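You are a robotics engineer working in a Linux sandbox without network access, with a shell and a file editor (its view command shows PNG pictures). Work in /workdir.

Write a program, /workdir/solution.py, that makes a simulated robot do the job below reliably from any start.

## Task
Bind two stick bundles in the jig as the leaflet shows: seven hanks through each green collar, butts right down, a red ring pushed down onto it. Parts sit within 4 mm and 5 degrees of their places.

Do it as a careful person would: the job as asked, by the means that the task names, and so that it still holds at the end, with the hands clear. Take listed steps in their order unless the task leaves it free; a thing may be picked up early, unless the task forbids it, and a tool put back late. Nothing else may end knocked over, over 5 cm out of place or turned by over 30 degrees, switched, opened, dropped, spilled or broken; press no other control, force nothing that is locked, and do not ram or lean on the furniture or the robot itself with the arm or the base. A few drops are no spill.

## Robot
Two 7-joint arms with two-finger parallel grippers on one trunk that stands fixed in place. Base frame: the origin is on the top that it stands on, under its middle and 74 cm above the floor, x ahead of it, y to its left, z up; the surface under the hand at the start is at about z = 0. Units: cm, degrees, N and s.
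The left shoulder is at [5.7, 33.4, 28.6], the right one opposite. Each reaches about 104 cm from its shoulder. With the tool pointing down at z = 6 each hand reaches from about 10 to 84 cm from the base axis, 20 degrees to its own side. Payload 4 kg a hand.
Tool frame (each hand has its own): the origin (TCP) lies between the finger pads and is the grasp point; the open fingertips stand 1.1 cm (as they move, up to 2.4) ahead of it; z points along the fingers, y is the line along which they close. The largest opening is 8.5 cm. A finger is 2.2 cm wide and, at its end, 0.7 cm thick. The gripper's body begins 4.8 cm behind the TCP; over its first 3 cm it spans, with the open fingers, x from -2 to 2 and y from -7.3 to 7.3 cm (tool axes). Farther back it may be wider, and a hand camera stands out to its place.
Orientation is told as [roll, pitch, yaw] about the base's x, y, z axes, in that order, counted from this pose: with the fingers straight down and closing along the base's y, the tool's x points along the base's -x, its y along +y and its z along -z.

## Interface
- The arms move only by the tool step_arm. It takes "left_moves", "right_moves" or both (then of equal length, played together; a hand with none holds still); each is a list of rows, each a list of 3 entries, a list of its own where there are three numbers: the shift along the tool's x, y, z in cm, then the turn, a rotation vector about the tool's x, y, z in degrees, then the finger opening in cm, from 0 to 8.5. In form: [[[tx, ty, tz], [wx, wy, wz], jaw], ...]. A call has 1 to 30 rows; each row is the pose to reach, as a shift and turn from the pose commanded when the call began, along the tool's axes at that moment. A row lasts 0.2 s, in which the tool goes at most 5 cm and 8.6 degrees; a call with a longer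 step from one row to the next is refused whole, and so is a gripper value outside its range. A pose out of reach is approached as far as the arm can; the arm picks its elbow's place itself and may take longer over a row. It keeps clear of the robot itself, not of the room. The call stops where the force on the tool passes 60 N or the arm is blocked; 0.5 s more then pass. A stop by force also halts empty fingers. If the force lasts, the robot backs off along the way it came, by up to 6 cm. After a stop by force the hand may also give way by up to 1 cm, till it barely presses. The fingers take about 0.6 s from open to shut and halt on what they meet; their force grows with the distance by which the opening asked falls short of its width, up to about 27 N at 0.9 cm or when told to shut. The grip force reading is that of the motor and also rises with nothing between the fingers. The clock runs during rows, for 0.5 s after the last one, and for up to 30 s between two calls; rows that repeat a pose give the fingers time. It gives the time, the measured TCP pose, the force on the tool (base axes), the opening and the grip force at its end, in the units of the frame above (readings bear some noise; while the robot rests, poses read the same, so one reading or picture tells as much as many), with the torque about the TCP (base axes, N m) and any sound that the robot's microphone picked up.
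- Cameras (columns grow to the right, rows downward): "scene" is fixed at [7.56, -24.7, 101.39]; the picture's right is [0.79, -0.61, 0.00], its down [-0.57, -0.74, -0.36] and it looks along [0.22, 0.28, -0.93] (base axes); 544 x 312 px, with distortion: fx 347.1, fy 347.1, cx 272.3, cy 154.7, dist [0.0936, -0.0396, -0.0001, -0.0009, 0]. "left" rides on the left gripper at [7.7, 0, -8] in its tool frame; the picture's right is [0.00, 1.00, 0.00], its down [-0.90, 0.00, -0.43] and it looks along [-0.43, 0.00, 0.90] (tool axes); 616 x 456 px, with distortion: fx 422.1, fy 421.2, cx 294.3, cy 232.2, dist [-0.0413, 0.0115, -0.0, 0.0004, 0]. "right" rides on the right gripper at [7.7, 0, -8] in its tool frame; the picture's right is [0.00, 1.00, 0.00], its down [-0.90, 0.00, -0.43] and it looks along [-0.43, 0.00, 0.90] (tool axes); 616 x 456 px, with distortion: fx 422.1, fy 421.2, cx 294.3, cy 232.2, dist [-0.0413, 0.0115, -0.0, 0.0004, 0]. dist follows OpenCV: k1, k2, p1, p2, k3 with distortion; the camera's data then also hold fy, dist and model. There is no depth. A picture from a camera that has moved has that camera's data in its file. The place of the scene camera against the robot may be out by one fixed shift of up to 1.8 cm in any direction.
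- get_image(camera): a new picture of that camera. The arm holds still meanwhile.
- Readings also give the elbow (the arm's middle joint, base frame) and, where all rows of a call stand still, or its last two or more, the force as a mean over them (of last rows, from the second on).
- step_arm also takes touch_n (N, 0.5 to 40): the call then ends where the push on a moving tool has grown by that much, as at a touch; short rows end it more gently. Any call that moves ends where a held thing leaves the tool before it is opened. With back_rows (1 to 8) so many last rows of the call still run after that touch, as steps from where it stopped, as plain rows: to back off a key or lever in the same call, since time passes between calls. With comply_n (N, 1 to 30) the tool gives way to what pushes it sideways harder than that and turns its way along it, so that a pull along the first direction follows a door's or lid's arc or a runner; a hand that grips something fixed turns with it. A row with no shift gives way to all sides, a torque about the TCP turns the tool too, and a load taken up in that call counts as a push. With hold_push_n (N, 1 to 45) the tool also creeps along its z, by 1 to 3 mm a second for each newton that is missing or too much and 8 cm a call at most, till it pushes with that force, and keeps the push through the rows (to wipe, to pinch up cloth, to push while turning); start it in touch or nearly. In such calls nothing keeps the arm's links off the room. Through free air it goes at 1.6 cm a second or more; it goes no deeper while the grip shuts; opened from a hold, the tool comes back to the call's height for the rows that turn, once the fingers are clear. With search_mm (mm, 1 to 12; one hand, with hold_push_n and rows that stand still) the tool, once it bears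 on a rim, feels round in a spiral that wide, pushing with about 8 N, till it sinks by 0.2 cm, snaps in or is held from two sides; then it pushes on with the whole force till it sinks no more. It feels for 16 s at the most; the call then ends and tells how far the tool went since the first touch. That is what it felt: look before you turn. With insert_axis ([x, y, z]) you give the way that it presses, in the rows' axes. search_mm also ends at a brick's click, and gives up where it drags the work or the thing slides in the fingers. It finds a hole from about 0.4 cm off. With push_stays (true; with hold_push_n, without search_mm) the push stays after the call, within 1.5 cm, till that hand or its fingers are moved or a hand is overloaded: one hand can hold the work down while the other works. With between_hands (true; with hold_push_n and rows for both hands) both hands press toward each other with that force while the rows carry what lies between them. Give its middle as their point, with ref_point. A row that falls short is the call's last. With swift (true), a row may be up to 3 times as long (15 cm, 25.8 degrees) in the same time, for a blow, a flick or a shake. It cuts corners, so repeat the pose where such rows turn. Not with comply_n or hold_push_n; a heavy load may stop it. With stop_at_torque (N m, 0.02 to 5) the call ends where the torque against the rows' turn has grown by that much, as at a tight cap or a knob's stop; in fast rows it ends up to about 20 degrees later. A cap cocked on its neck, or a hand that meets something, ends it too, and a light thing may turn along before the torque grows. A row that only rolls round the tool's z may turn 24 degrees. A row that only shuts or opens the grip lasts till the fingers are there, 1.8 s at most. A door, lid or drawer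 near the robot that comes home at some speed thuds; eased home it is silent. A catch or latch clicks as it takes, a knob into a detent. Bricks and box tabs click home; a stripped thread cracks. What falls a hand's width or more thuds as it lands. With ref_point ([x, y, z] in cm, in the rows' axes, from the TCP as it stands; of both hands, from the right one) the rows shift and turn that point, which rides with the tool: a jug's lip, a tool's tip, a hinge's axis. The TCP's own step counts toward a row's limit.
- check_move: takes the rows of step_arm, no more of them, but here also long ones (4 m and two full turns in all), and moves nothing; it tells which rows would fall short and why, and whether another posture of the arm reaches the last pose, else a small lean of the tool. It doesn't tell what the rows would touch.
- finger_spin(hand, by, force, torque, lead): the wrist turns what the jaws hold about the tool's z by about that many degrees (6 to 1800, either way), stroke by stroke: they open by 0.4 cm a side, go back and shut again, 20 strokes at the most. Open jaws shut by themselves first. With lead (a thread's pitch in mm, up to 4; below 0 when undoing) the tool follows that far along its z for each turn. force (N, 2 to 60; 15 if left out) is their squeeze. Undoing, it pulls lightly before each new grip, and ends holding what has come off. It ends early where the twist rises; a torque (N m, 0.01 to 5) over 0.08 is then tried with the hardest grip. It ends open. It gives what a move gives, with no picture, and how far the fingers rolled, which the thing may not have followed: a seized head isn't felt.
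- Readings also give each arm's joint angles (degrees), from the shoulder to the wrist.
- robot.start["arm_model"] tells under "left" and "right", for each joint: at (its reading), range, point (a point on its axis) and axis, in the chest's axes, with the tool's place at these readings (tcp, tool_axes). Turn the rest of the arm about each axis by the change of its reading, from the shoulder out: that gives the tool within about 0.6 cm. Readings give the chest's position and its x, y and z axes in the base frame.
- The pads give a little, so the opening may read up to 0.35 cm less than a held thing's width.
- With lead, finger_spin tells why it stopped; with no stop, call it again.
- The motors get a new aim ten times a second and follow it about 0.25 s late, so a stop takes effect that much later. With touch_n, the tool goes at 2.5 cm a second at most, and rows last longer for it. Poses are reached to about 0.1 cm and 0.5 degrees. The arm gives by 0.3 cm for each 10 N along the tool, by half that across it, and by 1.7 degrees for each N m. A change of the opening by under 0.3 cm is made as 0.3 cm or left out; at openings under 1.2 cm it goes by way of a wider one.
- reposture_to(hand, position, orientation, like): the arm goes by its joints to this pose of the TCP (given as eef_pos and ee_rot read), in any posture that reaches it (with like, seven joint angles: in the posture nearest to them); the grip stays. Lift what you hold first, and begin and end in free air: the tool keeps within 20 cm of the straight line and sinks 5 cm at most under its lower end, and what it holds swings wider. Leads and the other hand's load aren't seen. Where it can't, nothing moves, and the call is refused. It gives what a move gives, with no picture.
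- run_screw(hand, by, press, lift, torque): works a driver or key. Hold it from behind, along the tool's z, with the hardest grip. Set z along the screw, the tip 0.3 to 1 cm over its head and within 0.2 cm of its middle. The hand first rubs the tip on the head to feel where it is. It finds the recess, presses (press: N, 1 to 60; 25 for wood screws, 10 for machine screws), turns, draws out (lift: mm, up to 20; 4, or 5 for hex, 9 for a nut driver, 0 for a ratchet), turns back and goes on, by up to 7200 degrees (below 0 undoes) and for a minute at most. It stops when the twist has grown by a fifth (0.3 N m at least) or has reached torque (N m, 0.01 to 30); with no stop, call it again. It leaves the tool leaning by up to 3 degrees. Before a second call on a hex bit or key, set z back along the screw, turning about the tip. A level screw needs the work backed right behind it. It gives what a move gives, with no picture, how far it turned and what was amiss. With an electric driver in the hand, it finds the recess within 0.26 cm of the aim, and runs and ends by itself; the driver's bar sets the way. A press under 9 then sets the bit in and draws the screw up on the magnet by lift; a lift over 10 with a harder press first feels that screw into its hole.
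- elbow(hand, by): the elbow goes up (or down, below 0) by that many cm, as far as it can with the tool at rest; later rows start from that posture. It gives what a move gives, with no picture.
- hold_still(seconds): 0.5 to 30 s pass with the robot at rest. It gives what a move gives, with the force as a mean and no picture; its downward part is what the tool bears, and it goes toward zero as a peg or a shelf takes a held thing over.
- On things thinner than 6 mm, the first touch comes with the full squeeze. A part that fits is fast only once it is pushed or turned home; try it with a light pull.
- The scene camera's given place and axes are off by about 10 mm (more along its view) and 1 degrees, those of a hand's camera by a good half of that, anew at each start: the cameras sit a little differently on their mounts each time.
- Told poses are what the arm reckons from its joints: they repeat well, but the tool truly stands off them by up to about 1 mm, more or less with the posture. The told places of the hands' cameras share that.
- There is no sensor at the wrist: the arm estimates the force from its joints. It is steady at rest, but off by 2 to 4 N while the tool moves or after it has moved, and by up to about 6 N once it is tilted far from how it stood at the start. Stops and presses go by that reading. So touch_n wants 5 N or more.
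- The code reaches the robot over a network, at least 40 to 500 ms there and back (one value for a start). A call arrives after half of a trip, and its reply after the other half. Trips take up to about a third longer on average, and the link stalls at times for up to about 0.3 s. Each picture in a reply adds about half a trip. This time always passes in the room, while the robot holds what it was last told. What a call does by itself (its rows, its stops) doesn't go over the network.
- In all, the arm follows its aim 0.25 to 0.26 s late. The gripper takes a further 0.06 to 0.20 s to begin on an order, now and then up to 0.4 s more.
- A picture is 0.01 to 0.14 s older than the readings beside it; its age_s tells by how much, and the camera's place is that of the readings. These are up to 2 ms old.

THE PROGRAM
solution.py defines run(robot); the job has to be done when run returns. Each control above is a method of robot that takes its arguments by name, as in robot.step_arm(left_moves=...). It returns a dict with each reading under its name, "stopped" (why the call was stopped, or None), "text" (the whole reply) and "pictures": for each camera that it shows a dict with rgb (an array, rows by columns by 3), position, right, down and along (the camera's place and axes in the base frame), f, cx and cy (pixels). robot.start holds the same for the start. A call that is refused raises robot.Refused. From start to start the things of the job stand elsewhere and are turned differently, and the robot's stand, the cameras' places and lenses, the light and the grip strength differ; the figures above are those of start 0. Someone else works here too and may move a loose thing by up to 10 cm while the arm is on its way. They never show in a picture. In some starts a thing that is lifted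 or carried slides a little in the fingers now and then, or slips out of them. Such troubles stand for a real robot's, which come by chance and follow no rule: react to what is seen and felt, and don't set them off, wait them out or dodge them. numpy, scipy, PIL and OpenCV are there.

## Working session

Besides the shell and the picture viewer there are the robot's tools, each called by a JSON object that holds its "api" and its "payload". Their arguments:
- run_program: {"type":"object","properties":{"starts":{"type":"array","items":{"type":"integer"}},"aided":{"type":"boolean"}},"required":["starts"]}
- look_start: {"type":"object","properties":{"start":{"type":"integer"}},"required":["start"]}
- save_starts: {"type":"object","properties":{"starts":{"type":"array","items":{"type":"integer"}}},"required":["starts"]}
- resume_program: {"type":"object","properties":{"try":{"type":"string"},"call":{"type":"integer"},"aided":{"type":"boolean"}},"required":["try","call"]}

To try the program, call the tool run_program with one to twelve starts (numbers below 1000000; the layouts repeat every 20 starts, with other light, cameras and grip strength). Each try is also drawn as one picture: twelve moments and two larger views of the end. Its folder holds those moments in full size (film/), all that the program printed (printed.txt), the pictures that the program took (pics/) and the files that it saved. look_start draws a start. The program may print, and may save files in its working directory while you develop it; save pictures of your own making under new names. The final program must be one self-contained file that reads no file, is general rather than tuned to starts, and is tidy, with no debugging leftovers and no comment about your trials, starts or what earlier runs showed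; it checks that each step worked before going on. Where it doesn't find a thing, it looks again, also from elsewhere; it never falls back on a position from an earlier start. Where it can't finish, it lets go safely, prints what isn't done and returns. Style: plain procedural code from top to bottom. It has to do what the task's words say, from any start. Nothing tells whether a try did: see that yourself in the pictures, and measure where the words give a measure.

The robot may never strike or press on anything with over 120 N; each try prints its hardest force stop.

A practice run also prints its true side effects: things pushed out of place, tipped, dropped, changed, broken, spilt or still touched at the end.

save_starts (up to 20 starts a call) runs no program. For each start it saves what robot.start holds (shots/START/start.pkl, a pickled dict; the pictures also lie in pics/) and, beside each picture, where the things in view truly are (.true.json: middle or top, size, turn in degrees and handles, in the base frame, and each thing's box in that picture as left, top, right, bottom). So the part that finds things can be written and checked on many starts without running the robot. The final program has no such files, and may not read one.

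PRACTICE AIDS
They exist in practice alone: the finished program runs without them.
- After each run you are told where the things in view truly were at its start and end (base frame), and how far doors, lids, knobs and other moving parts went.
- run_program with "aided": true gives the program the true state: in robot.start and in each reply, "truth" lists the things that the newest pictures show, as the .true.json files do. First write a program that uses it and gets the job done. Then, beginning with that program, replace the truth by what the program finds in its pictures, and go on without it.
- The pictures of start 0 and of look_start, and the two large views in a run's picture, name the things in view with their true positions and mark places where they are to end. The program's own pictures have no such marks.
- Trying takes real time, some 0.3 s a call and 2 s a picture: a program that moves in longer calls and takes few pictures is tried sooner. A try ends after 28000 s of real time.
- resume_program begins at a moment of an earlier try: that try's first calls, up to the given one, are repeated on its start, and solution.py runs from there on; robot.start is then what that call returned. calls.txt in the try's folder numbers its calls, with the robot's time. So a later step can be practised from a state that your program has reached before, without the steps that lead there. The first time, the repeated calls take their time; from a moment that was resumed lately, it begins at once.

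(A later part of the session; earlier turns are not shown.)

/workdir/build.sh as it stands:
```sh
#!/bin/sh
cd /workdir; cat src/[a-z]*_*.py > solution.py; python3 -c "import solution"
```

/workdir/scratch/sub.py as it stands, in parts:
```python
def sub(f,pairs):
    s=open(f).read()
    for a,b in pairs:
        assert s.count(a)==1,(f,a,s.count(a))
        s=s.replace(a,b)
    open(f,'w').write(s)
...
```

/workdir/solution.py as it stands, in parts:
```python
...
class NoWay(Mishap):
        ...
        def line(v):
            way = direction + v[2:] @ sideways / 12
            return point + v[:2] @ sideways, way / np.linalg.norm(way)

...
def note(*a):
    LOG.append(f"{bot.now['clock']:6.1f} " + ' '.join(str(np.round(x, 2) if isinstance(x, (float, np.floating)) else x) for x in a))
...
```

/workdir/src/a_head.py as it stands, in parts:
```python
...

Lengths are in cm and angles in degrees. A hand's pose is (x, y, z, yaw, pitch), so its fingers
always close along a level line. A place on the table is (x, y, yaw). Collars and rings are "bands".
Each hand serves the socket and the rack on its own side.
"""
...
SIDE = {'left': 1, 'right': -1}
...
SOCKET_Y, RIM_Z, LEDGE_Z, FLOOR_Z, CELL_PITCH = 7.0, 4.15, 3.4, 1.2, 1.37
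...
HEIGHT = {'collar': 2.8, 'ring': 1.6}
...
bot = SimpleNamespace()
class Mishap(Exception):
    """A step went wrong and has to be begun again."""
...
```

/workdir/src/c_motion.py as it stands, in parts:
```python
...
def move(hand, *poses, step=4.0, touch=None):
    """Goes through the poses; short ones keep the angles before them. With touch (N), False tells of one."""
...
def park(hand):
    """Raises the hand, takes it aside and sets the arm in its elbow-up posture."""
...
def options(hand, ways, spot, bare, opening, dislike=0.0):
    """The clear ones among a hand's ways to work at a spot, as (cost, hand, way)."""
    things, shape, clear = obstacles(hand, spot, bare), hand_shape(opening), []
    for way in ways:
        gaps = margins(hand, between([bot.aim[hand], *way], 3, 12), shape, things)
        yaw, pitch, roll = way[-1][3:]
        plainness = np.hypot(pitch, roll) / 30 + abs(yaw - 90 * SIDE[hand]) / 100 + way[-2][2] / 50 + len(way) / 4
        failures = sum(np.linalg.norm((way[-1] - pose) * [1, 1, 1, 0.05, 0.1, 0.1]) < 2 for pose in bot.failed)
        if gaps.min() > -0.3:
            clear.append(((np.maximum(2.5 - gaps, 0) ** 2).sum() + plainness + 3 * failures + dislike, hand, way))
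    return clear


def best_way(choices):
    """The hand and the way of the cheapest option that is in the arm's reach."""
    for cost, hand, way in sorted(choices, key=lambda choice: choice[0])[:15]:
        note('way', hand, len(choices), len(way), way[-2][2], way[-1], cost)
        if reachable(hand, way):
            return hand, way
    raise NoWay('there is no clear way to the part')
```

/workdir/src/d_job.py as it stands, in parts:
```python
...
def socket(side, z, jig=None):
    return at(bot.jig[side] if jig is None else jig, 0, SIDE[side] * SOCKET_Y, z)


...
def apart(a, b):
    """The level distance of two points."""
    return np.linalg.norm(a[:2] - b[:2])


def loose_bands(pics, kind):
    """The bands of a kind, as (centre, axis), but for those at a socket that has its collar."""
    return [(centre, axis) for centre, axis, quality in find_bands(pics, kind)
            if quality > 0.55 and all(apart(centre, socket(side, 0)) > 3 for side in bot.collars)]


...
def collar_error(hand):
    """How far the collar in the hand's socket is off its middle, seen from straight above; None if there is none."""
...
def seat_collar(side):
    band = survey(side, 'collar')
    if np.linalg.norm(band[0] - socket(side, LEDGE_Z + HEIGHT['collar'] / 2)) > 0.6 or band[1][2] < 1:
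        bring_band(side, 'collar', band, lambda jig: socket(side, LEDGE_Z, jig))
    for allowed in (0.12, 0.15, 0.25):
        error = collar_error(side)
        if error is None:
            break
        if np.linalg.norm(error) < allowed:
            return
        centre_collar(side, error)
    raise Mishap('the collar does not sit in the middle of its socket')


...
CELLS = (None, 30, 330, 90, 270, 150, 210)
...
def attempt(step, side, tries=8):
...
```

```bash
cd /workdir; sed -n 345,700p src/d_job.py; cat src/z_dev.py src/zz_test.py; cat scratch/ev.sh scratch/lg.sh scratch/sub.py
```

```text
                move(hand, [*bot.aim[hand][:4], pitch])
            return butt, jig_in(pic)
        move(hand, shifted(bot.aim[hand], [-1.5, -1.5 * SIDE[hand], 0]))
    raise Mishap('the hank could not be made out in the fingers')


def set_hank(hand, side, bearing):
    """Brings the held hank round the bundle, feeds it into its cell and lets it down."""
    last = 180 if bearing is None else bearing
    for nudge in ((0, 0), (0, 0), (0, 0.15), (0, -0.15), (0.15, 0), (-0.15, 0)):
        start = bot.aim[hand]
        butt, jig = held_hank(hand)
        target = cell(side, jig, bearing) + [*nudge, 0]
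        spots = [around(side, jig, b, 4.8) for b in np.linspace(180, last, abs(last - 180) // 30 + 1)]
        way = [steered(hand, butt, spot + (COLLAR_TOP_Z + 2.4) * UP) for spot in spots + [target]]
        move(hand, *way, step=1.6)
        low = steered(hand, butt, target)
        low[2] = RELEASE_Z + 1.1 * abs(np.sin(np.radians(low[4])))
        entered = move(hand, low, step=0.16, touch=6)
        note('hank in', hand, bearing, butt, in_base(hand, butt) - target, entered, bot.now[hand + '_force'])
        if entered:
            jaws(hand, 2.2)
            if jaws(hand, 0) < 0.3:
                move(hand, lifted(bot.aim[hand], 31))
                return
            bot.held[hand] = width(hand)
            note('hank stayed up', width(hand))
        move(hand, *way[::-1], start, step=1.6)
    raise Mishap('a hank would not go into its cell')


def search_hank(spot):
    """Looks for a fallen hank round a spot. Returns its top and the direction to its butt, or None."""
    def look_round(place, offsets):
        hand = 'left' if place[1] > 0 else 'right'
        x, y = np.clip(place[0], 24, 42), abs(place[1])
        for pic in views(hand, [(x + dx, y + dy, 50, 90, 18) for dx, dy in offsets]):
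            blank_out(pic, standing_hanks())
            yield pic

    pics = list(look_round(spot, ((0, 0), (10, 8), (-10, 8), (-10, -12), (10, -12))))
    found = find_hank(pics, spot)
    if found is None or found[2] < 0.75:
        middle = spot if found is None else found[0] + found[1] * HANK_LENGTH / 2
        pics += look_round(middle, ((-8, -2), (0, 15), (15, 0), (0, -17)))
        found = find_hank(pics, spot)
    bot.bands = {kind: loose_bands(pics, kind) for kind in HEIGHT}
    park(bot.working)
    return found and found[:2]


def approach(hand, way, opening):
    """Follows a way to a fallen hank, feeling for the last of it, and shuts the fingers on it."""
    take_turn(hand)
    jaws(hand, opening)
    bot.failed.append(way[-1])
    move(hand, *way[:-1])
    if not move(hand, way[-1], step=0.4, touch=7):
        if np.linalg.norm((bot.aim[hand] - way[-1])[:3]) > 0.6:
            raise Mishap('the fingers met something beside a fallen hank')
        move(hand, shifted(bot.aim[hand], -0.15 * tool_axes(way[-1])[:, 2]))
    grasp(hand, 0.7, 1.5)
    bot.failed.pop()


def take_by_top(side, top, down):
    """Takes a hank that stands or leans by its top end. Returns the hand."""
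    choices = []
    for hand in SIDE:
        grips = [pointing(top + 0.5 * down, yaw, down) for yaw in SIDE[hand] * YAWS]
        ways = [[*way, grip] for grip in grips for way in routes(hand, shifted(grip, -5 * down))]
        choices += options(hand, ways, top - 3 * UP, 0, HANK_OPENING, 4 * (hand != side))
    hand, way = best_way(choices)
    approach(hand, way, HANK_OPENING)
    upright = posed((top + HANK_LENGTH * down) * [1, 1, 0] + CARRY_Z * UP, bot.aim[hand][3])
    move(hand, shifted(bot.aim[hand], 3.5 * UP), upright, step=2)
    return hand


def take_by_shaft(side, top, down):
    """Takes a lying hank across its shaft and hands its top end to the other hand. Returns that hand."""
    choices = []
    for hand, length in product(SIDE, (12.5, 10, 15, 17.5, 20, 22)):
        spot, ways = top + length * down, []
        spot[2] = max(spot[2], HANK_R)
        for yaw, lean in product(yaws_along(hand, np.degrees(np.arctan2(down[1], down[0]))), (0, -15, 15)):
            pose = posed(spot, yaw, np.degrees(np.arctan(down[2] / (down @ turned(yaw))[0])) * -1 + lean)
            ahead = tool_axes(pose)[:, 2]
            grip = lifted(shifted(pose, -1.5 * ahead), 0.2 - 2.4 * ahead[2] + 1.1 * np.hypot(*ahead[:2]))
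            ways += [[*way, grip] for way in routes(hand, shifted(grip, -5 * ahead))]
        choices += options(hand, ways, spot - HANK_R * UP, 0, HANK_OPENING, abs(length - 12) / 8 + 4 * (hand == side))
    hand, way = best_way(choices)
    approach(hand, way, HANK_OPENING)
    top, down = in_tool(hand, top) * [1, 0, 1], down @ measured(hand)[1] * [1, 0, 1]
    move(hand, shifted(bot.aim[hand], 6 * UP), step=1.5)
    return hand_over(hand, top, down)


def hand_over(giver, top, down):
    """Holds a hank (top and direction in the giver's axes) aslant, so that the other hand can take its top end."""
    taker, slant = OTHER[giver], np.degrees(np.arctan2(down[0], down[2]))
    meeting, along = np.array([28, 0, 47.0]), np.array([0, SIDE[giver], -1]) / np.sqrt(2)
    pose = posed(meeting, 90 * SIDE[giver], -45 - slant) if slant < 0 else posed(meeting, 270 * SIDE[giver], 45 - slant)
    pose = shifted(pose, -tool_axes(pose) @ top)
    lowest = min(in_base(giver, end)[2] for end in (top, top + HANK_LENGTH * down)) - bot.aim[giver][2]
    high = lifted(bot.aim[giver], BUNDLE_TOP_Z + 4 - lowest)
    level = posed([meeting[0], 8 * SIDE[giver], high[2]], high[3], np.copysign(90, slant) - slant)
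    move(giver, high, level, [*level[:3], pose[3]], [*level[:2], 40, *pose[3:]], pose, step=3)
    grip = pointing(in_base(giver, top) + 0.3 * along, 180 * SIDE[taker], along)
    jaws(taker, 6.5)
    way = [posed((meeting[0], 18 * SIDE[taker], 42), grip[3]), shifted(grip, -11 * along)]
    move(taker, *way, shifted(grip, -5 * along))
    try:
        if not move(taker, grip, step=0.5, touch=7):
            raise Mishap('the fingers met the hank as it was handed over')
        grasp(taker, 0.7, 1.5)
    except Mishap:
        move(taker, *way[::-1])
        park(taker)
        raise
    jaws(giver, 4)
    move(giver, shifted(pose, -9 * tool_axes(pose)[:, 2]))
    take_turn(taker)
    before = stand(taker, taker)
    move(taker, [*before[:2], grip[2]], lifted(before, grip[2]), before, step=3)
    return taker


def take_fallen(side, top, down):
    """Takes a hank that has fallen and holds it upright. Returns the hand."""
    if down[2] < -0.64:
        with suppress(NoWay):
            hand = take_by_top(side, top, down)
    if not any(bot.held.values()):
        hand = take_by_shaft(side, top, down)
    empty = min(set(range(len(HOLES))) - set(bot.holes[hand]), default=0)
    bot.origin[hand] = posed(hole(hand, empty) * [1, 1, 0] + HANK_GRIP_Z * UP, work_yaw(hand))
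    return hand


def add_hank(side):
    """Adds a hank to a bundle: a fallen one if it can be had, else the next from the rack."""
    hand, strays = side, bot.strays[side]
    free = [bearing for bearing in CELLS if bearing not in bot.cells[side]]
    if strays:
        bot.shaken = True
        found = search_hank(strays[-1])
        if not found and not bot.holes[side] and apart(strays[-1], socket(side, 0)) > BORE_R:
            places = (at(bot.jig[side], x, y, 0) for x, y in ((-8, 15), (-8, -15), (10, 30), (10, -30)))
            found = next(filter(None, map(search_hank, places)), None)
        note('EVENT found', found)
        top, down = found or (strays[-1] * [1, 1, 0] + BUNDLE_TOP_Z * UP, -UP)
        butt = top + HANK_LENGTH * down
        if apart(butt, socket(side, 0)) < BORE_R and down[2] < -0.98 and top[2] < BUNDLE_TOP_Z + 1:
            bot.cells[side].append(min(free, key=lambda bearing: apart(butt, cell(side, bot.jig[side], bearing))))
            strays.pop()
            return
        if found:
            strays[-1] = (top + butt) / 2
            with suppress(NoWay):
                hand = take_fallen(side, top, down)
    if not bot.held[hand]:
        if not bot.holes[side]:
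            raise NoWay('a fallen hank could not be ' + ('reached' if found else 'found'))
        take_turn(side)
        take_hank(side)
    bearing = free[0] if hand == side or free[0] is None else free[-1]
    carry_hank(hand, side)
    set_hank(hand, side, bearing)
    strays.pop()
    bot.cells[side].append(bearing)


# ---------------------------------------------------------------- step 4: the rings

def ring_angles(hand, turn):
    """The yaw and pitch of a hand that comes from its own side, turned by so much to come from the front."""
    return work_yaw(hand) - SIDE[hand] * turn, 62


def ring_pose(hand, centre, pitch, target):
    """The pose at a pitch that has the held ring's centre at the target."""
    pose = posed(target, bot.aim[hand][3], pitch)
    return shifted(pose, bot.aim[hand][:3] - measured(hand)[0] - tool_axes(pose) @ centre)


def thread_ring(hand, centre):
    """Hooks the tilted ring behind the far tips, draws them in and lowers it over the near ones.

    Returns its centre in the tool's axes, and the jig's place.
    """
    far, aside = -turned(bot.aim[hand][3]).T[:2]
    for swing, nudge in ((0.4, 0), (0.4, 0), (0.6, 0.2), (0.6, -0.2), (0.7, 0)):
        centre, jig = held_band(hand, 'ring', centre)
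        level, tips = bot.aim[hand][4], socket(hand, BUNDLE_TOP_Z + HEIGHT['ring'] / 2, jig) + nudge * aside
        way = [ring_pose(hand, centre, level - tilt, tips + out * swing * far + up * UP) for out, up, tilt in
               ((1, 1.2, 15), (1, 0, 15), (-1, -0.1, 15), (-1, -0.9, 15), (0, -1.8, 0), (0, -3, 0))]
        move(hand, way[0])
        free = move(hand, *way[1:], step=0.15, touch=6)
        note('thread', swing, nudge, free, in_base(hand, centre) - tips, bot.now[hand + '_force'])
        if free:
            return centre, jig
        move(hand, lifted(bot.aim[hand], way[0][2]), ring_pose(hand, centre, level, tips + 2.5 * UP))
    raise Mishap('the ring would not go over the bundle')


def side_view(hand, z, turn=30):
    """A picture of the hand's bundle from the side, with the fingers pointing at a height on it."""
    pose = band_grip('ring', socket(hand, z), *ring_angles(hand, turn))
    pose = shifted(pose, -12 * tool_axes(pose)[:, 2])
    if apart(pose, bot.aim[hand]) > 13 or abs(pose[4] - bot.aim[hand][4]) > 20:
        move(hand, lifted(bot.aim[hand], TRAVEL_Z), lifted(pose, TRAVEL_Z))
    with suppress(Mishap):
        move(hand, pose)
    return look(hand)


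def ring_on_bundle(hand, z):
    """The height of a ring round the hand's bundle, looked for near a height; None if there is none."""
    pic = side_view(hand, z)
    return ring_height(pic, socket(hand, 0, jig_in(pic)))


def take_ring_again(side, height):
    """Takes a ring that has slipped onto a bundle, clear of any hank that it has shut out."""
    pics = [side_view(side, height, turn) for turn in (0, 30)]
    centre = fit_band(pics, 'ring', socket(side, height + HEIGHT['ring'] / 2), UP, (1, 1, 1))[0]
    centre[2] = max(centre[2], COLLAR_TOP_Z + HEIGHT['ring'] / 2 + 0.2)
    angles = [ring_angles(side, turn) for turn in (30, 15, 0, -15, -30)]
    for pair in sorted(angles, key=lambda pair: abs((centre - socket(side, 0)) @ turned(pair[0])[:, 1]) // 0.3):
        with suppress(NoWay):
            return pick_band(side, 'ring', (centre, UP), [pair])[0]
    raise NoWay('the ring on the bundle could not be reached')


def take_ring(side):
    """Takes a loose ring from the side, by way of the rack's top. Returns its centre in the tool's axes."""
    band = survey(side, 'ring')
    if apart(band[0], shelf(side)) > 2 or band[1][2] < 1:
        bring_band(side, 'ring', band, lambda jig: shelf(side))
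        band = (shelf(side) + UP * HEIGHT['ring'] / 2, UP)
    return pick_band(side, 'ring', band, [ring_angles(side, turn) for turn in (0, 10, 20)])[0]


def fit_ring(side):
    """Puts a ring over a bundle, unless one is round it already, and pushes it down onto the collar."""
    half, angles, jig = HEIGHT['ring'] / 2, ring_angles(side, 30), bot.jig[side]
    jaws(side, 8.5)
    height = ring_on_bundle(side, 17)
    centre = take_ring(side) if height is None else take_ring_again(side, height)
    bot.origin[side] = band_grip('ring', shelf(side), *ring_angles(side, 10))
    if height is None or height > COLLAR_TOP_Z + 2:
        above = band_grip('ring', socket(side, BUNDLE_TOP_Z + 1.5), *angles)
        move(side, lifted(bot.aim[side], TRAVEL_Z), lifted(above, TRAVEL_Z), above)
        centre, jig = thread_ring(side, centre)
    seat = socket(side, COLLAR_TOP_Z + half, jig)
    if move(side, steered(side, centre, seat + UP), step=0.7, touch=12):
        move(side, steered(side, centre, seat - 0.8 * UP), step=0.1, touch=10)
    note('ring down', in_base(side, centre) - seat, bot.now['stopped'] is not None)
    jaws(side, 8.5)
    height = ring_on_bundle(side, COLLAR_TOP_Z)
    if height is None or height > COLLAR_TOP_Z + 0.6:
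        raise Mishap('the ring does not rest on the collar')


# ---------------------------------------------------------------- the job

def clear_hands():
    """After a mishap: sets down what the hands hold and takes them aside."""
    for hand in sorted(SIDE, key=lambda hand: bot.held[hand]):
        for action in (put_back, park):
            with suppress(Mishap):
                action(hand)


def attempt(step, side, tries=8):
    for count in range(tries):
        try:
            take_turn(side)
            return step(side)
        except Mishap as mishap:
            note('MISHAP', step.__name__, side, mishap)
            if isinstance(mishap, Slip) and step is add_hank:
                bot.strays[side][-1] = bot.aim[bot.working][:3]
            clear_hands()
            if count == tries - 1:
                raise


def run(robot):
    bot.robot, bot.now, bot.working, bot.collars = robot, robot.start, None, []
    bot.aim, bot.sent, bot.jaw, bot.origin, bot.mount, bot.jig, bot.rack = {}, {}, {}, {}, {}, {}, {}
    bot.held, bot.failed, bot.shaken = dict.fromkeys(SIDE, 0), [], False
    bot.holes = {side: list(range(len(HOLES))) for side in SIDE}
    bot.cells, bot.strays = {side: [] for side in SIDE}, {side: [] for side in SIDE}
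    bot.bands = {kind: [] for kind in HEIGHT}
    for hand in SIDE:
        roll, pitch, yaw = bot.now[hand + '_ee_rot']
        bot.sent[hand], bot.jaw[hand] = measured(hand), 8.5
        bot.aim[hand] = posed(bot.sent[hand][0], yaw, pitch, roll)
    try:
        for hand in SIDE:
            park(hand)
        for hand in SIDE:
            attempt(learn_jig, hand)
            attempt(learn_rack, hand)
        for side in ('right', 'left'):
            attempt(seat_collar, side)
            bot.collars.append(side)
        for side in ('left', 'right'):
            attempt(add_hank, side)
        for side in ('right', 'left'):
            for _ in range(6):
                attempt(add_hank, side)
        for side in ('left', 'right'):
            attempt(fit_ring, side)
        park(bot.working)
        print('done')
    except Mishap as mishap:
        print('Not done:', mishap)


import builtins, traceback, pickle, base64, os
np.set_printoptions(precision=2, suppress=True, linewidth=200)
LOG, STATES, SHOTS = [], {}, []
DEV = SimpleNamespace(countdown=None, resume=None, body=None, drop=lambda hand, w: None, rng=None, first=0)
def note(*a):
    LOG.append(f"{bot.now['clock']:6.1f} " + ' '.join(str(np.round(x, 2) if isinstance(x, (float, np.floating)) else x) for x in a))
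def snapshot(label=''):
    STATES[bot.robot.n] = pickle.dumps({k: v for k, v in vars(bot).items() if k not in ('robot', 'now')})
    LOG.append(f"       # state {bot.robot.n} {label}")
class Spy:
    def __init__(self, robot): self.robot = robot; self.n = DEV.first
    def __getattr__(self, name):
        f = getattr(self.robot, name)
        if not callable(f) or name == 'Refused': return f
        def call(**k):
            h = k.get('hand') or ('left' if 'left_moves' in k else 'right')
            rows, dropped = k.get(h + '_moves'), False
            if name == 'step_arm' and DEV.countdown is not None and DEV.countdown[0] == h:
                if not bot.held[h]: DEV.countdown = None
                elif DEV.countdown[1] < len(rows):
                    i = DEV.countdown[1]; DEV.countdown = None; dropped = True
                    k[h + '_moves'] = rows[:i] + [[r[0], r[1], bot.held[h] + 1.0] for r in rows[i:i + 2]]
                else: DEV.countdown = (h, DEV.countdown[1] - len(rows))
            r = f(**k); self.n += 1
            if dropped:
                r = dict(f(**{h + '_moves': [[[0, 0, 0], [0, 0, 0], 0]]})); self.n += 1
                r['stopped'] = 'test drop'; note('EVENT test drop', h, r[h + '_eef_pos'])
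            if name == 'get_image':
                LOG.append(f"       #{self.n} pic {k['camera']}")
                SHOTS.append(dict(n=self.n, camera=k['camera'], position=r['pictures'][k['camera']]['position'], truth=r.get('truth'), state=pickle.dumps({k: v for k, v in vars(bot).items() if k not in ('robot', 'now')}), now={k: v for k, v in bot.now.items() if k not in ('pictures', 'truth', 'text', 'arm_model')}))
            elif name == 'check_move': pass
            else:
                heard = [l for l in r['text'].split('\n') if l.startswith('heard')]
                LOG.append(f"       #{self.n} {name[:4]} {h} t{r['clock']} {r[h + '_eef_pos']} {r[h + '_ee_rot']} F{r[h + '_force']} w{r[h + '_gripper_width']} q{np.round(r[h + '_joint angles']).astype(int)} e{np.round(r[h + '_elbow']).astype(int)} {(r['stopped'] or '')[:110]} {heard or ''}")
            return r
        return call
real_grasp = grasp
def grasp(hand, *a, **k):
    real_grasp(hand, *a, **k)
    rows = DEV.drop(hand, bot.held[hand])
    DEV.countdown = None if rows is None else (hand, int(rows))
real_attempt = attempt
def attempt(step, *a, **k):
    snapshot(f'{step.__name__} {a}')
    return real_attempt(step, *a, **k)
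real_run = run
def run(robot):
    DEV.rng = np.random.default_rng(int(abs(sum(robot.start['left_eef_pos']) + robot.start['pictures']['scene']['rgb'].sum() if 'scene' in robot.start.get('pictures', {}) else 1)))
    try:
        if DEV.resume:
            bot.robot, bot.now = Spy(robot), robot.start
            vars(bot).update(pickle.loads(base64.b64decode(DEV.resume)))
            DEV.body()
        else:
            real_run(Spy(robot))
    except Exception:
        LOG.append(traceback.format_exc()); print(traceback.format_exc()[-400:])
    finally:
        open('log.txt', 'w').write('\n'.join(LOG) + '\n')
        pickle.dump(STATES, open('states.pkl', 'wb')); pickle.dump(SHOTS, open('shots.pkl', 'wb'))
def test_drop(hand, w):
    caller = [f.name for f in traceback.extract_stack()]
    if caller[-3] == 'take_hank':
        return DEV.rng.integers(2, 14) if DEV.rng.random() < 0.2 else None
    if caller[-3] == 'pick_band' and DEV.rng.random() < 0.4:
        return DEV.rng.integers(1, 18)
DEV.drop = test_drop
#!/bin/sh
for d in /workdir/runs/$1*; do echo "== $(basename $d) $(tail -1 $d/printed.txt)"; grep -v '^ *#' $d/log.txt | python3 -c "
import sys,re
for l in sys.stdin:
    w=l.split()
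    if len(w)<2: continue
    n=[float(x) for x in re.findall(r'-?\d+\.?\d*',l)]
    show=False
    if any(k in l for k in ('MISHAP','Error','Refused','EVENT','ASTRAY')): show='slipped' not in l or not test
    elif 'CHECK' in l: l=l[:20]+l[l.find('(row'):]; show=False
    elif w[1]=='hank' and w[2]=='in': show='False' in l
    elif w[1]=='hank' and w[2]=='stayed': show=True
    elif w[1]=='hank': show=abs(n[1])>.9 or abs(n[2])>.6 or abs(n[4])>.5 or min(n[-2:])<6
    elif w[1]=='collar': show=max(abs(n[1]),abs(n[2]))>.12
    elif w[1]=='thread': show='False' in l
    elif w[1]=='ring': show=w[2]=='down' and abs(n[3])>.3 or w[2]=='height' and n[2]>.2 and abs(n[1]-6.5)>.4
    elif w[1]=='held': show=abs(n[4])>4 or n[5]<.6
    elif w[1]=='pick': show=n[-1]<.65 or n[6]<1
    test='test drop' in l
    if show: print(re.sub(r' +',' ',l.rstrip().replace('EVENT ','').replace('array','').replace('MISHAP','!').replace(',',''))[:130])
"; done
#!/bin/sh
# usage: lg.sh RUN T0 T1 : compact log between two times
python3 - "$@" <<'P'
import sys,re
run,a,b=sys.argv[1],float(sys.argv[2]),float(sys.argv[3]); t=0
for l in open(f'/workdir/runs/{run}/log.txt'):
    m=re.search(r' t(\d+\.\d)',l) if l.lstrip().startswith('#') else re.match(r' *(\d+\.\d) ',l)
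    if m: t=float(m.group(1))
    if a<=t<=b and not any(k in l for k in (' refine ',' level ',' band ')):
        l=re.sub(r'stopped in row (\d+) \(\w+ hand\): the force on the tool (\w+).*',r'STOP \1 \2',l)
        l=re.sub(r'-?\d+\.\d+',lambda m:('%.1f'%float(m.group())).replace('-0.0','0').replace('.0',''),l) if l.lstrip().startswith('#') else l
        print(re.sub(r' +',' ',l.replace(',','').replace('step ','').replace('left','L').replace('right','R')).strip()[:170])
P
def sub(f,pairs):
    s=open(f).read()
    for a,b in pairs:
        assert s.count(a)==1,(f,a,s.count(a))
        s=s.replace(a,b)
    open(f,'w').write(s)
def cut(f,a,b,new):
    s=open(f).read(); i=s.index(a); j=s.index(b,i) if b else len(s)
    open(f,'w').write(s[:i]+new+s[j:])
```

```bash
cd /workdir; ls runs | tail -30 | tr '\n' ' '; echo; python3 - <<'P'
import glob,re
import numpy as np
rows=[]
for f in sorted(glob.glob('runs/023*/log.txt')):
    for l in open(f):
        if ' band ' in l:
            n=[float(x) for x in re.findall(r'-?\d+\.?\d*',l)]
            kind=l.split()[2]
            rows.append((f[5:20],kind,n[5:8],n[10],n[-1],n[4]))
q=np.array([r[4] for r in rows])
print(len(rows), np.histogram(q,bins=np.arange(0,1.05,0.1))[0])
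for r in rows:
    if 0.42<r[4]<0.85: print(r)
P
```

```text
014_start110 014_start111 014_start112 014_start113 014_start114 014_start115 015_start100 015_start105 015_start108 016_start116 016_start117 016_start118 017_start0 018_start116 018_start117 018_start118 019_start116 019_start118 020_start119 020_start120 020_start121 020_start122 021_start120 022_start120 023_start123 023_start124 023_start125 023_start126 023_start127 023_start128 
381 [ 1  6 29 23 50 79 27 33 44 89]
('023_start123/lo', 'ring', [-10.82, 7.02, -4.63], 0.53, 0.65, 2.0)
('023_start123/lo', 'collar', [34.48, -6.02, 5.02], 0.98, 0.8, 4.0)
('023_start123/lo', 'collar', [34.49, 7.9, 4.97], 1.0, 0.76, 5.0)
('023_start123/lo', 'collar', [34.47, -5.99, 4.92], 0.72, 0.84, 5.0)
('023_start123/lo', 'collar', [34.48, -5.98, 4.93], 1.0, 0.75, 5.0)
('023_start123/lo', 'ring', [-9.28, 14.09, 2.91], 0.5, 0.5, 2.0)
('023_start123/lo', 'collar', [34.43, -6.03, 5.0], 1.0, 0.78, 5.0)
('023_start123/lo', 'collar', [34.47, 7.88, 4.93], 0.96, 0.78, 5.0)
('023_start123/lo', 'ring', [15.51, 21.55, 0.83], 1.0, 0.76, 5.0)
('023_start123/lo', 'collar', [34.66, -6.08, 4.28], 1.0, 0.79, 5.0)
('023_start123/lo', 'collar', [34.45, 7.86, 4.96], 0.96, 0.77, 5.0)
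('023_start123/lo', 'ring', [15.5, 21.54, 0.82], 1.0, 0.78, 5.0)
('023_start123/lo', 'collar', [34.74, 7.96, 4.76], 0.64, 0.72, 5.0)
('023_start123/lo', 'collar', [34.73, -6.03, 4.95], 1.0, 0.6, 5.0)
('023_start123/lo', 'ring', [15.73, 21.57, 0.78], 1.0, 0.76, 2.0)
('023_start123/lo', 'collar', [34.72, 7.9, 4.89], 1.0, 0.61, 5.0)
('023_start123/lo', 'collar', [34.73, -6.02, 4.97], 0.67, 0.75, 5.0)
('023_start123/lo', 'ring', [15.67, 21.46, 0.92], 1.0, 0.6, 3.0)
('023_start123/lo', 'ring', [24.15, -33.53, 1.59], 1.0, 0.57, 2.0)
('023_start123/lo', 'collar', [34.69, -6.0, 4.85], 1.0, 0.45, 5.0)
('023_start123/lo', 'collar', [34.71, -5.99, 3.7], 0.79, 0.47, 5.0)
('023_start123/lo', 'collar', [34.75, 8.02, 4.65], 1.0, 0.57, 2.0)
('023_start123/lo', 'collar', [34.67, -6.47, 2.89], 0.87, 0.45, 5.0)
('023_start123/lo', 'collar', [34.49, 7.89, 4.86], 0.63, 0.71, 5.0)
('023_start123/lo', 'ring', [15.47, 21.61, 0.67], 1.0, 0.79, 5.0)
('023_start123/lo', 'ring', [-10.94, 11.53, 2.31], 0.5, 0.53, 2.0)
('023_start123/lo', 'collar', [34.44, 7.84, 4.48], 0.73, 0.49, 3.0)
('023_start123/lo', 'collar', [34.54, 7.68, 3.15], 0.46, 0.45, 3.0)
('023_start123/lo', 'ring', [15.43, 21.42, 0.99], 1.0, 0.82, 5.0)
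('023_start123/lo', 'collar', [34.32, 7.86, 4.53], 0.87, 0.5, 5.0)
('023_start123/lo', 'collar', [34.41, -6.05, 3.92], 0.92, 0.5, 4.0)
('023_start123/lo', 'ring', [15.5, 21.44, 1.17], 1.0, 0.76, 5.0)
('023_start123/lo', 'collar', [34.35, -5.88, 3.71], 0.35, 0.54, 5.0)
('023_start124/lo', 'collar', [34.5, -10.86, 4.69], 1.0, 0.73, 4.0)
('023_start124/lo', 'ring', [29.17, 21.24, 0.86], 1.0, 0.82, 2.0)
('023_start124/lo', 'collar', [34.68, -10.83, 4.35], 0.89, 0.43, 5.0)
('023_start124/lo', 'collar', [34.58, 3.11, 4.87], 0.64, 0.7, 5.0)
('023_start124/lo', 'ring', [-10.01, 6.19, 3.67], 0.5, 0.53, 2.0)
('023_start124/lo', 'collar', [34.61, 3.09, 4.59], 0.74, 0.62, 7.0)
('023_start124/lo', 'collar', [34.63, 3.07, 5.0], 1.0, 0.54, 6.0)
('023_start124/lo', 'collar', [34.63, 3.07, 5.0], 1.0, 0.54, 6.0)
('023_start124/lo', 'collar', [34.62, 3.07, 5.0], 1.0, 0.54, 6.0)
('023_start124/lo', 'collar', [34.63, 3.07, 5.0], 1.0, 0.54, 6.0)
('023_start124/lo', 'collar', [34.63, 3.07, 5.0], 1.0, 0.54, 6.0)
('023_start124/lo', 'collar', [34.61, -10.79, 4.31], 0.86, 0.49, 3.0)
('023_start124/lo', 'ring', [-8.15, 4.83, -1.32], 0.59, 0.53, 2.0)
('023_start124/lo', 'collar', [34.67, 3.17, 3.95], 0.79, 0.48, 5.0)
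('023_start124/lo', 'collar', [34.91, -10.95, 2.59], 0.07, 0.43, 3.0)
('023_start124/lo', 'collar', [34.61, 3.17, 4.1], 0.81, 0.51, 5.0)
('023_start124/lo', 'collar', [34.68, -10.85, 4.18], 0.73, 0.46, 3.0)
('023_start124/lo', 'collar', [34.48, -10.87, 4.02], 0.81, 0.56, 5.0)
('023_start124/lo', 'ring', [34.52, 3.23, 7.42], 1.0, 0.51, 4.0)
('023_start124/lo', 'ring', [34.57, 3.21, 7.27], 1.0, 0.51, 3.0)
('023_start124/lo', 'ring', [34.49, 3.22, 7.48], 1.0, 0.5, 3.0)
('023_start125/lo', 'ring', [18.04, 26.96, 1.21], 1.0, 0.63, 2.0)
('023_start125/lo', 'collar', [17.79, 16.96, 1.41], 1.0, 0.78, 5.0)
('023_start125/lo', 'collar', [29.54, -5.87, 4.78], 1.0, 0.73, 4.0)
('023_start125/lo', 'ring', [20.8, -26.74, 0.7], 1.0, 0.64, 2.0)
('023_start125/lo', 'collar', [29.5, -5.84, 4.12], 0.86, 0.43, 5.0)
('023_start125/lo', 'collar', [29.46, 7.99, 5.12], 0.65, 0.74, 5.0)
('023_start125/lo', 'ring', [20.82, -26.73, 0.74], 1.0, 0.83, 2.0)
('023_start125/lo', 'collar', [29.46, 8.02, 4.67], 0.72, 0.63, 6.0)
('023_start125/lo', 'collar', [29.47, 8.04, 4.64], 0.76, 0.61, 6.0)
('023_start125/lo', 'collar', [29.47, 8.03, 4.66], 0.76, 0.61, 6.0)
('023_start125/lo', 'collar', [29.48, 8.01, 5.06], 1.0, 0.51, 6.0)
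('023_start125/lo', 'collar', [29.49, -5.85, 4.48], 0.88, 0.48, 3.0)
('023_start125/lo', 'collar', [29.49, -5.86, 4.43], 0.88, 0.48, 3.0)
('023_start125/lo', 'collar', [29.47, -5.89, 4.48], 0.66, 0.49, 3.0)
('023_start125/lo', 'collar', [29.49, -5.9, 4.5], 0.66, 0.49, 3.0)
('023_start125/lo', 'collar', [29.43, 8.09, 4.15], 0.88, 0.53, 5.0)
('023_start125/lo', 'collar', [29.49, -5.87, 3.59], 0.76, 0.49, 4.0)
('023_start125/lo', 'ring', [20.8, -26.62, 0.95], 1.0, 0.59, 2.0)
('023_start125/lo', 'collar', [29.44, 8.11, 4.18], 0.73, 0.53, 5.0)
('023_start125/lo', 'collar', [29.46, -5.87, 4.04], 0.84, 0.46, 4.0)
('023_start125/lo', 'ring', [20.83, -26.77, 0.63], 1.0, 0.64, 2.0)
('023_start125/lo', 'collar', [29.39, -6.03, 4.24], 0.88, 0.58, 5.0)
('023_start125/lo', 'ring', [29.64, 8.36, 5.4], 1.0, 0.52, 4.0)
('023_start125/lo', 'ring', [29.48, 8.15, 6.7], 0.87, 0.51, 3.0)
('023_start126/lo', 'collar', [17.5, 18.92, 1.47], 1.0, 0.76, 5.0)
('023_start126/lo', 'collar', [24.54, -5.79, 4.85], 1.0, 0.71, 4.0)
('023_start126/lo', 'ring', [45.57, 7.26, 10.94], 0.3, 0.43, 5.0)
('023_start126/lo', 'collar', [24.53, 8.15, 4.91], 1.0, 0.77, 5.0)
('023_start126/lo', 'collar', [24.5, -5.89, 4.52], 0.88, 0.72, 3.0)
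('023_start126/lo', 'collar', [61.06, -4.46, -3.03], 0.57, 0.55, 2.0)
('023_start126/lo', 'collar', [24.45, 8.15, 4.99], 1.0, 0.66, 5.0)
('023_start126/lo', 'collar', [24.43, -5.82, 4.85], 0.96, 0.68, 5.0)
('023_start126/lo', 'ring', [45.57, 9.2, 11.2], 0.37, 0.46, 3.0)
('023_start126/lo', 'collar', [24.6, 8.12, 4.05], 0.91, 0.49, 5.0)
('023_start126/lo', 'collar', [24.58, -5.83, 4.18], 0.93, 0.45, 2.0)
('023_start126/lo', 'collar', [24.5, 8.14, 4.2], 0.81, 0.52, 5.0)
('023_start126/lo', 'collar', [24.49, -5.89, 4.19], 0.74, 0.5, 3.0)
('023_start126/lo', 'collar', [24.52, 8.07, 4.1], 0.85, 0.51, 5.0)
('023_start126/lo', 'collar', [24.5, -5.88, 4.33], 0.8, 0.48, 4.0)
('023_start126/lo', 'ring', [45.57, 7.31, 10.93], 0.3, 0.45, 5.0)
('023_start126/lo', 'collar', [24.45, -5.86, 4.05], 0.89, 0.58, 5.0)
('023_start126/lo', 'ring', [24.49, 8.09, 7.5], 1.0, 0.58, 4.0)
('023_start126/lo', 'ring', [24.49, 8.09, 7.49], 1.0, 0.58, 4.0)
('023_start126/lo', 'ring', [24.49, 8.09, 7.49], 1.0, 0.58, 4.0)
('023_start126/lo', 'ring', [24.49, 8.09, 7.49], 1.0, 0.58, 4.0)
('023_start126/lo', 'collar', [24.42, -5.85, 4.11], 0.87, 0.55, 5.0)
('023_start126/lo', 'ring', [24.47, 8.09, 7.48], 1.0, 0.6, 4.0)
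('023_start126/lo', 'ring', [24.47, 8.09, 7.49], 1.0, 0.6, 4.0)
('023_start126/lo', 'ring', [24.47, 8.1, 7.48], 1.0, 0.6, 4.0)
('023_start126/lo', 'ring', [24.23, 8.26, 6.36], 1.0, 0.54, 4.0)
('023_start126/lo', 'collar', [24.42, -5.88, 3.93], 0.84, 0.54, 5.0)
('023_start126/lo', 'ring', [24.18, 8.06, 6.11], 1.0, 0.54, 4.0)
('023_start126/lo', 'ring', [24.48, 8.09, 7.51], 1.0, 0.55, 4.0)
('023_start126/lo', 'ring', [24.48, 8.09, 7.51], 1.0, 0.55, 4.0)
('023_start126/lo', 'collar', [24.45, -5.88, 4.04], 0.84, 0.53, 5.0)
('023_start126/lo', 'ring', [24.48, 8.08, 7.5], 1.0, 0.57, 4.0)
('023_start126/lo', 'ring', [24.48, 8.08, 7.5], 1.0, 0.57, 4.0)
('023_start126/lo', 'ring', [24.48, 8.08, 7.51], 1.0, 0.57, 4.0)
('023_start126/lo', 'ring', [24.48, 8.08, 7.5], 1.0, 0.57, 4.0)
('023_start126/lo', 'collar', [24.45, -5.87, 4.05], 0.83, 0.57, 5.0)
('023_start126/lo', 'ring', [24.48, 8.1, 7.37], 1.0, 0.56, 4.0)
('023_start126/lo', 'ring', [24.48, 8.11, 7.37], 1.0, 0.56, 4.0)
('023_start126/lo', 'ring', [24.42, 8.19, 6.92], 1.0, 0.55, 4.0)
('023_start126/lo', 'ring', [24.48, 8.1, 7.37], 1.0, 0.57, 4.0)
('023_start126/lo', 'collar', [24.44, -5.87, 4.01], 0.83, 0.54, 5.0)
('023_start126/lo', 'ring', [24.34, 8.41, 5.6], 1.0, 0.5, 4.0)
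('023_start126/lo', 'ring', [24.48, 8.09, 7.45], 1.0, 0.58, 4.0)
('023_start126/lo', 'collar', [24.43, -5.89, 4.0], 0.84, 0.53, 5.0)
('023_start126/lo', 'ring', [24.48, 8.1, 7.45], 1.0, 0.57, 4.0)
('023_start126/lo', 'ring', [24.47, 8.1, 7.44], 1.0, 0.57, 4.0)
('023_start126/lo', 'ring', [24.46, 8.11, 7.43], 1.0, 0.57, 4.0)
('023_start126/lo', 'ring', [24.45, 8.21, 7.22], 1.0, 0.56, 4.0)
('023_start126/lo', 'collar', [24.45, -5.89, 4.04], 0.83, 0.52, 5.0)
('023_start126/lo', 'ring', [24.35, 8.37, 5.74], 1.0, 0.49, 4.0)
('023_start126/lo', 'ring', [24.23, 8.22, 6.38], 1.0, 0.53, 4.0)
('023_start126/lo', 'ring', [24.5, 8.1, 7.14], 0.98, 0.52, 4.0)
('023_start126/lo', 'ring', [45.72, 7.36, 11.0], 0.39, 0.44, 3.0)
('023_start127/lo', 'collar', [34.52, -15.79, 4.97], 1.0, 0.72, 3.0)
('023_start127/lo', 'ring', [21.96, 22.32, 1.0], 1.0, 0.84, 5.0)
('023_start127/lo', 'collar', [34.6, -15.75, 5.01], 0.98, 0.82, 3.0)
('023_start127/lo', 'collar', [39.59, 56.93, 0.49], 0.47, 0.66, 4.0)
('023_start127/lo', 'collar', [34.6, -15.75, 5.01], 0.98, 0.82, 3.0)
('023_start127/lo', 'collar', [29.29, 71.94, 0.98], 0.1, 0.46, 2.0)
('023_start127/lo', 'ring', [-10.95, 21.51, -2.72], 0.24, 0.54, 3.0)
('023_start127/lo', 'collar', [34.54, 56.39, 1.49], 0.49, 0.67, 5.0)
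('023_start127/lo', 'collar', [39.84, 56.77, 0.61], 0.44, 0.67, 4.0)
('023_start127/lo', 'ring', [-11.26, 21.47, -3.4], 0.25, 0.64, 3.0)
('023_start127/lo', 'collar', [34.54, -15.74, 5.18], 0.93, 0.72, 3.0)
('023_start127/lo', 'collar', [42.99, 56.24, 1.7], 0.45, 0.65, 4.0)
('023_start127/lo', 'collar', [34.54, -15.74, 5.18], 0.93, 0.72, 3.0)
('023_start127/lo', 'collar', [29.32, 71.95, 0.86], 0.09, 0.48, 2.0)
('023_start127/lo', 'collar', [34.47, -15.82, 4.85], 1.0, 0.74, 8.0)
('023_start127/lo', 'ring', [-12.15, 9.18, -2.57], 0.06, 0.72, 4.0)
('023_start127/lo', 'ring', [-12.15, 9.18, -2.57], 0.06, 0.72, 4.0)
('023_start127/lo', 'ring', [-8.06, -5.08, 5.52], 0.53, 0.67, 4.0)
('023_start127/lo', 'ring', [-8.89, -20.49, 0.85], 0.57, 0.65, 3.0)
('023_start127/lo', 'collar', [34.49, -15.62, 5.25], 0.61, 0.84, 3.0)
('023_start127/lo', 'collar', [43.0, 56.25, 1.69], 0.45, 0.66, 4.0)
('023_start127/lo', 'collar', [34.49, -15.62, 5.25], 0.61, 0.84, 3.0)
('023_start127/lo', 'ring', [21.97, 22.29, 0.95], 1.0, 0.84, 5.0)
('023_start127/lo', 'collar', [42.99, 56.23, 1.76], 0.45, 0.66, 4.0)
('023_start127/lo', 'collar', [29.32, 72.03, 0.75], 0.1, 0.46, 2.0)
('023_start127/lo', 'ring', [-11.74, 21.5, -4.07], 0.13, 0.6, 3.0)
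('023_start127/lo', 'ring', [21.99, 22.27, 1.07], 1.0, 0.83, 5.0)
('023_start127/lo', 'collar', [38.55, 56.25, 1.78], 0.46, 0.68, 4.0)
('023_start127/lo', 'collar', [29.2, 71.92, 1.24], 0.11, 0.43, 3.0)
('023_start127/lo', 'ring', [-8.9, 21.83, 0.11], 0.29, 0.43, 3.0)
('023_start128/lo', 'collar', [34.41, -15.98, 5.25], 0.97, 0.78, 3.0)
('023_start128/lo', 'collar', [34.47, -16.16, 4.74], 1.0, 0.7, 3.0)
('023_start128/lo', 'collar', [34.41, -16.01, 5.37], 0.92, 0.76, 3.0)
('023_start128/lo', 'collar', [34.52, -2.07, 4.88], 1.0, 0.76, 5.0)
('023_start128/lo', 'collar', [34.4, -16.03, 5.01], 0.95, 0.69, 3.0)
('023_start128/lo', 'collar', [34.42, -16.47, 0.98], 0.18, 0.55, 5.0)
('023_start128/lo', 'ring', [28.09, 17.96, 1.0], 1.0, 0.62, 2.0)
('023_start128/lo', 'collar', [34.56, -2.08, 4.89], 0.7, 0.75, 5.0)
('023_start128/lo', 'collar', [34.5, -2.1, 5.18], 1.0, 0.62, 4.0)
('023_start128/lo', 'collar', [34.46, -16.01, 4.62], 0.89, 0.5, 2.0)
('023_start128/lo', 'collar', [34.44, -16.03, 4.58], 0.74, 0.47, 2.0)
('023_start128/lo', 'collar', [34.5, -2.11, 5.21], 1.0, 0.52, 5.0)
('023_start128/lo', 'collar', [34.45, -16.02, 4.64], 0.9, 0.48, 2.0)
('023_start128/lo', 'collar', [34.42, -16.05, 4.49], 0.73, 0.48, 2.0)
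('023_start128/lo', 'collar', [34.48, -16.08, 5.04], 1.0, 0.54, 9.0)
('023_start128/lo', 'collar', [34.46, -16.03, 5.18], 1.0, 0.54, 9.0)
('023_start128/lo', 'collar', [34.49, -2.05, 4.68], 0.77, 0.66, 8.0)
('023_start128/lo', 'ring', [-7.42, 5.53, 2.21], 0.51, 0.74, 2.0)
('023_start128/lo', 'collar', [34.54, -2.1, 3.99], 0.85, 0.51, 4.0)
('023_start128/lo', 'collar', [34.5, -16.11, 4.97], 1.0, 0.53, 3.0)
('023_start128/lo', 'collar', [34.76, -2.12, 1.84], 0.59, 0.53, 4.0)
('023_start128/lo', 'collar', [34.75, -16.37, 3.6], 1.0, 0.53, 3.0)
('023_start128/lo', 'collar', [34.41, -16.05, 3.79], 0.75, 0.55, 5.0)
('023_start128/lo', 'ring', [34.91, -1.83, 4.95], 1.0, 0.48, 5.0)
```

```bash
cd /workdir; grep -l "no longer" runs/*/log.txt | wc -l; grep -h "no longer" runs/*/log.txt | awk '{print $3,$4,$6}' | sort | uniq -c; grep -h "MISHAP" runs/*/log.txt | cut -d' ' -f3- | sed 's/^ *[0-9.]* *//; s/MISHAP//; s/left\|right//' | cut -c1-90 | sort | uniq -c | sort -rn | head -30
```

```text
5
      4 fit_ring left ring
     10 seat_collar left collar
     36  add_hank  the part slipped out of the fingers
     24  add_hank  the arm could not reach its pose
     15 fit_ring  there is no clear way to the part
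     10  seat_collar  the collar is no longer where it was
      7 add_hank  the fingers did not close on the part
      6 fit_ring  the ring would not go over the bundle
      6 add_hank  the part slipped out of the fingers
      6  seat_collar  the part slipped out of the fingers
      4 fit_ring  the part slipped out of the fingers
      4  seat_collar  there is no clear way to the part
      4  add_hank  387.1 the rack is empty
      3 fit_ring  the ring is no longer where it was
      3 add_hank  the arm could not reach its pose
      3  seat_collar  the fingers did not close on the part
      3  fit_ring  the part slipped out of the fingers
      2 add_hank  a fallen hank could not be found
      2  seat_collar  the collar would not go down to its place
      2  seat_collar  the collar had to be laid flat first
      2  seat_collar  the collar could not be made out in the fingers
      2  add_hank  the fingers met the hank as it was handed over
      1 fit_ring  the ring could not be made out in the fingers
      1 fit_ring  the arm could not reach its pose
      1 fit_ring  stopped in row 12 (left hand): the force on the tool passed its limit at 72 N (t
      1 fit_ring  stopped in row 10 (left hand): the force on the tool passed its limit at 85 N (t
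      1 fit_ring  stopped in row 10 (left hand): the force on the tool passed its limit at 68 N (t
      1 fit_ring  stopped in row 10 (left hand): the force on the tool passed its limit at 67 N (t
      1 fit_ring  stopped in row 10 (left hand): the force on the tool passed its limit at 64 N (t
      1 add_hank  a hank would not go into its cell
      1  seat_collar  no loose collar was found
      1  seat_collar  89.8 the part slipped out of the fingers
```

```bash
cd /workdir; cp -r src scratch/src_v2; rm src/zz_test.py; python3 - <<'P'
exec(open('scratch/sub.py').read())
sub('src/a_head.py',[("""Lengths are in cm and angles in degrees. A hand's pose is (x, y, z, yaw, pitch), so its fingers
always close along a level line. A place on the table is (x, y, yaw). Collars and rings are "bands".
Each hand serves the socket and the rack on its own side.""",
"""Lengths are in cm and angles in degrees. A hand's pose is (x, y, z, yaw, pitch, roll), a place on the
table is (x, y, yaw). Collars and rings are "bands". Each hand serves the socket and the rack on its
own side, and helps the other with a part that has fallen.""")])
sub('src/c_motion.py',[("abs(yaw - 90 * SIDE[hand]) / 100 + way[-2][2] / 50 + len(way) / 4\n",
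 "abs(yaw - 90 * SIDE[hand]) / 100 + len(way) / 4\n        plainness += way[0][2] / 8 if bot.held[hand] else 0\n"),
 ("len(way), way[-2][2], way[-1], cost)","len(way), way[0][2], way[-1], cost)")])
sub('src/d_job.py',[("if not move(taker, grip, step=0.5, touch=7):","if not move(taker, grip, step=0.5, touch=12):"),
("if quality > 0.55 and all(","if quality > (0.5 if axis[2] == 1 else 0.75)\n            and all("),
("    if np.linalg.norm(band[0] - socket(side, LEDGE_Z + HEIGHT['collar'] / 2)) > 0.6 or band[1][2] < 1:",
 "    if apart(band[0], socket(side, 0)) > 0.6 or collar_error(side) is None:"),
("""        if np.linalg.norm(error) < allowed:
            return
""","""        if np.linalg.norm(error) < allowed:
            bot.collars.append(side)
            return
"""),
("""        raise Mishap('the ring does not rest on the collar')
""","""        raise Mishap('the ring does not rest on the collar')
    bot.rings.append(side)
"""),
("bot.robot, bot.now, bot.working, bot.collars = robot, robot.start, None, []","bot.robot, bot.now, bot.working, bot.collars, bot.rings = robot, robot.start, None, [], []"),
("""            attempt(seat_collar, side)
            bot.collars.append(side)
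""","""            attempt(seat_collar, side)
"""),
("""        park(bot.working)
        print('done')
    except Mishap as mishap:
        print('Not done:', mishap)
""","""        park(bot.working)
        print('Both bundles are bound.')
    except Mishap as mishap:
        print(f'Stopped: {mishap}.')
        for side in SIDE:
            print(f'Not done on the {side}: {int(side not in bot.collars)} collar, '
                  f'{len(CELLS) - len(bot.cells[side])} hanks, {int(side not in bot.rings)} ring.')
""")])
P
./build.sh; for c in $(grep -oh '^[A-Z_, ]* =' src/[a-d]*.py | tr -d '=,' ); do n=$(cat src/[a-d]*.py | grep -c "\b$c\b"); [ $n -lt 2 ] && echo unused $c; done; for f in $(grep -oh '^def [a-z_]*' src/[a-d]*.py | cut -c5-); do n=$(cat src/[a-d]*.py | grep -c "\b$f\b"); [ $n -lt 2 ] && echo unused $f; done; python3 -m pyflakes solution.py 2>&1 | head; grep -l "passed its limit at" runs/*/log.txt | tr '\n' ' '
```

```text
python3.13: No module named pyflakes
runs/019_start116/log.txt 
```

```bash
cd /workdir; python3 - <<'P'
exec(open('scratch/sub.py').read())
sub('src/d_job.py',[("""        except Mishap as mishap:
            note('MISHAP'""","""        except (Mishap, ValueError) as mishap:
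            note('MISHAP'"""),
("""    except Mishap as mishap:
        print(f'Stopped""","""    except (Mishap, ValueError) as mishap:
        print(f'Stopped"""),
("""def attempt(step, side, tries=8):
""","""def attempt(step, side, tries=8):
    \"\"\"Does a step, and begins it again after a mishap or a picture that no fit can be made to.\"\"\"
""")])
P
cat > scratch/final.py <<'P'
"""Builds the final file: no dev parts, no notes."""
import glob, re
text=''.join(open(f).read() for f in sorted(glob.glob('/workdir/src/[a-d]*_*.py')))
lines=text.split('\n'); out=[]
for i,l in enumerate(lines):
    if l.lstrip().startswith('note('):
        ind=len(l)-len(l.lstrip()); nxt=lines[i+1]
        if out[-1].rstrip().endswith(':') and len(nxt)-len(nxt.lstrip())<ind:
            assert out[-1].lstrip().startswith('if '), out[-1]
            out.pop()
        continue
    out.append(l)
open('/workdir/solution.py','w').write('\n'.join(out))
P
python3 scratch/final.py; grep -c "note(" solution.py; python3 -c "import solution"; wc -l solution.py; ./build.sh
```

```text
0
1440 solution.py
```

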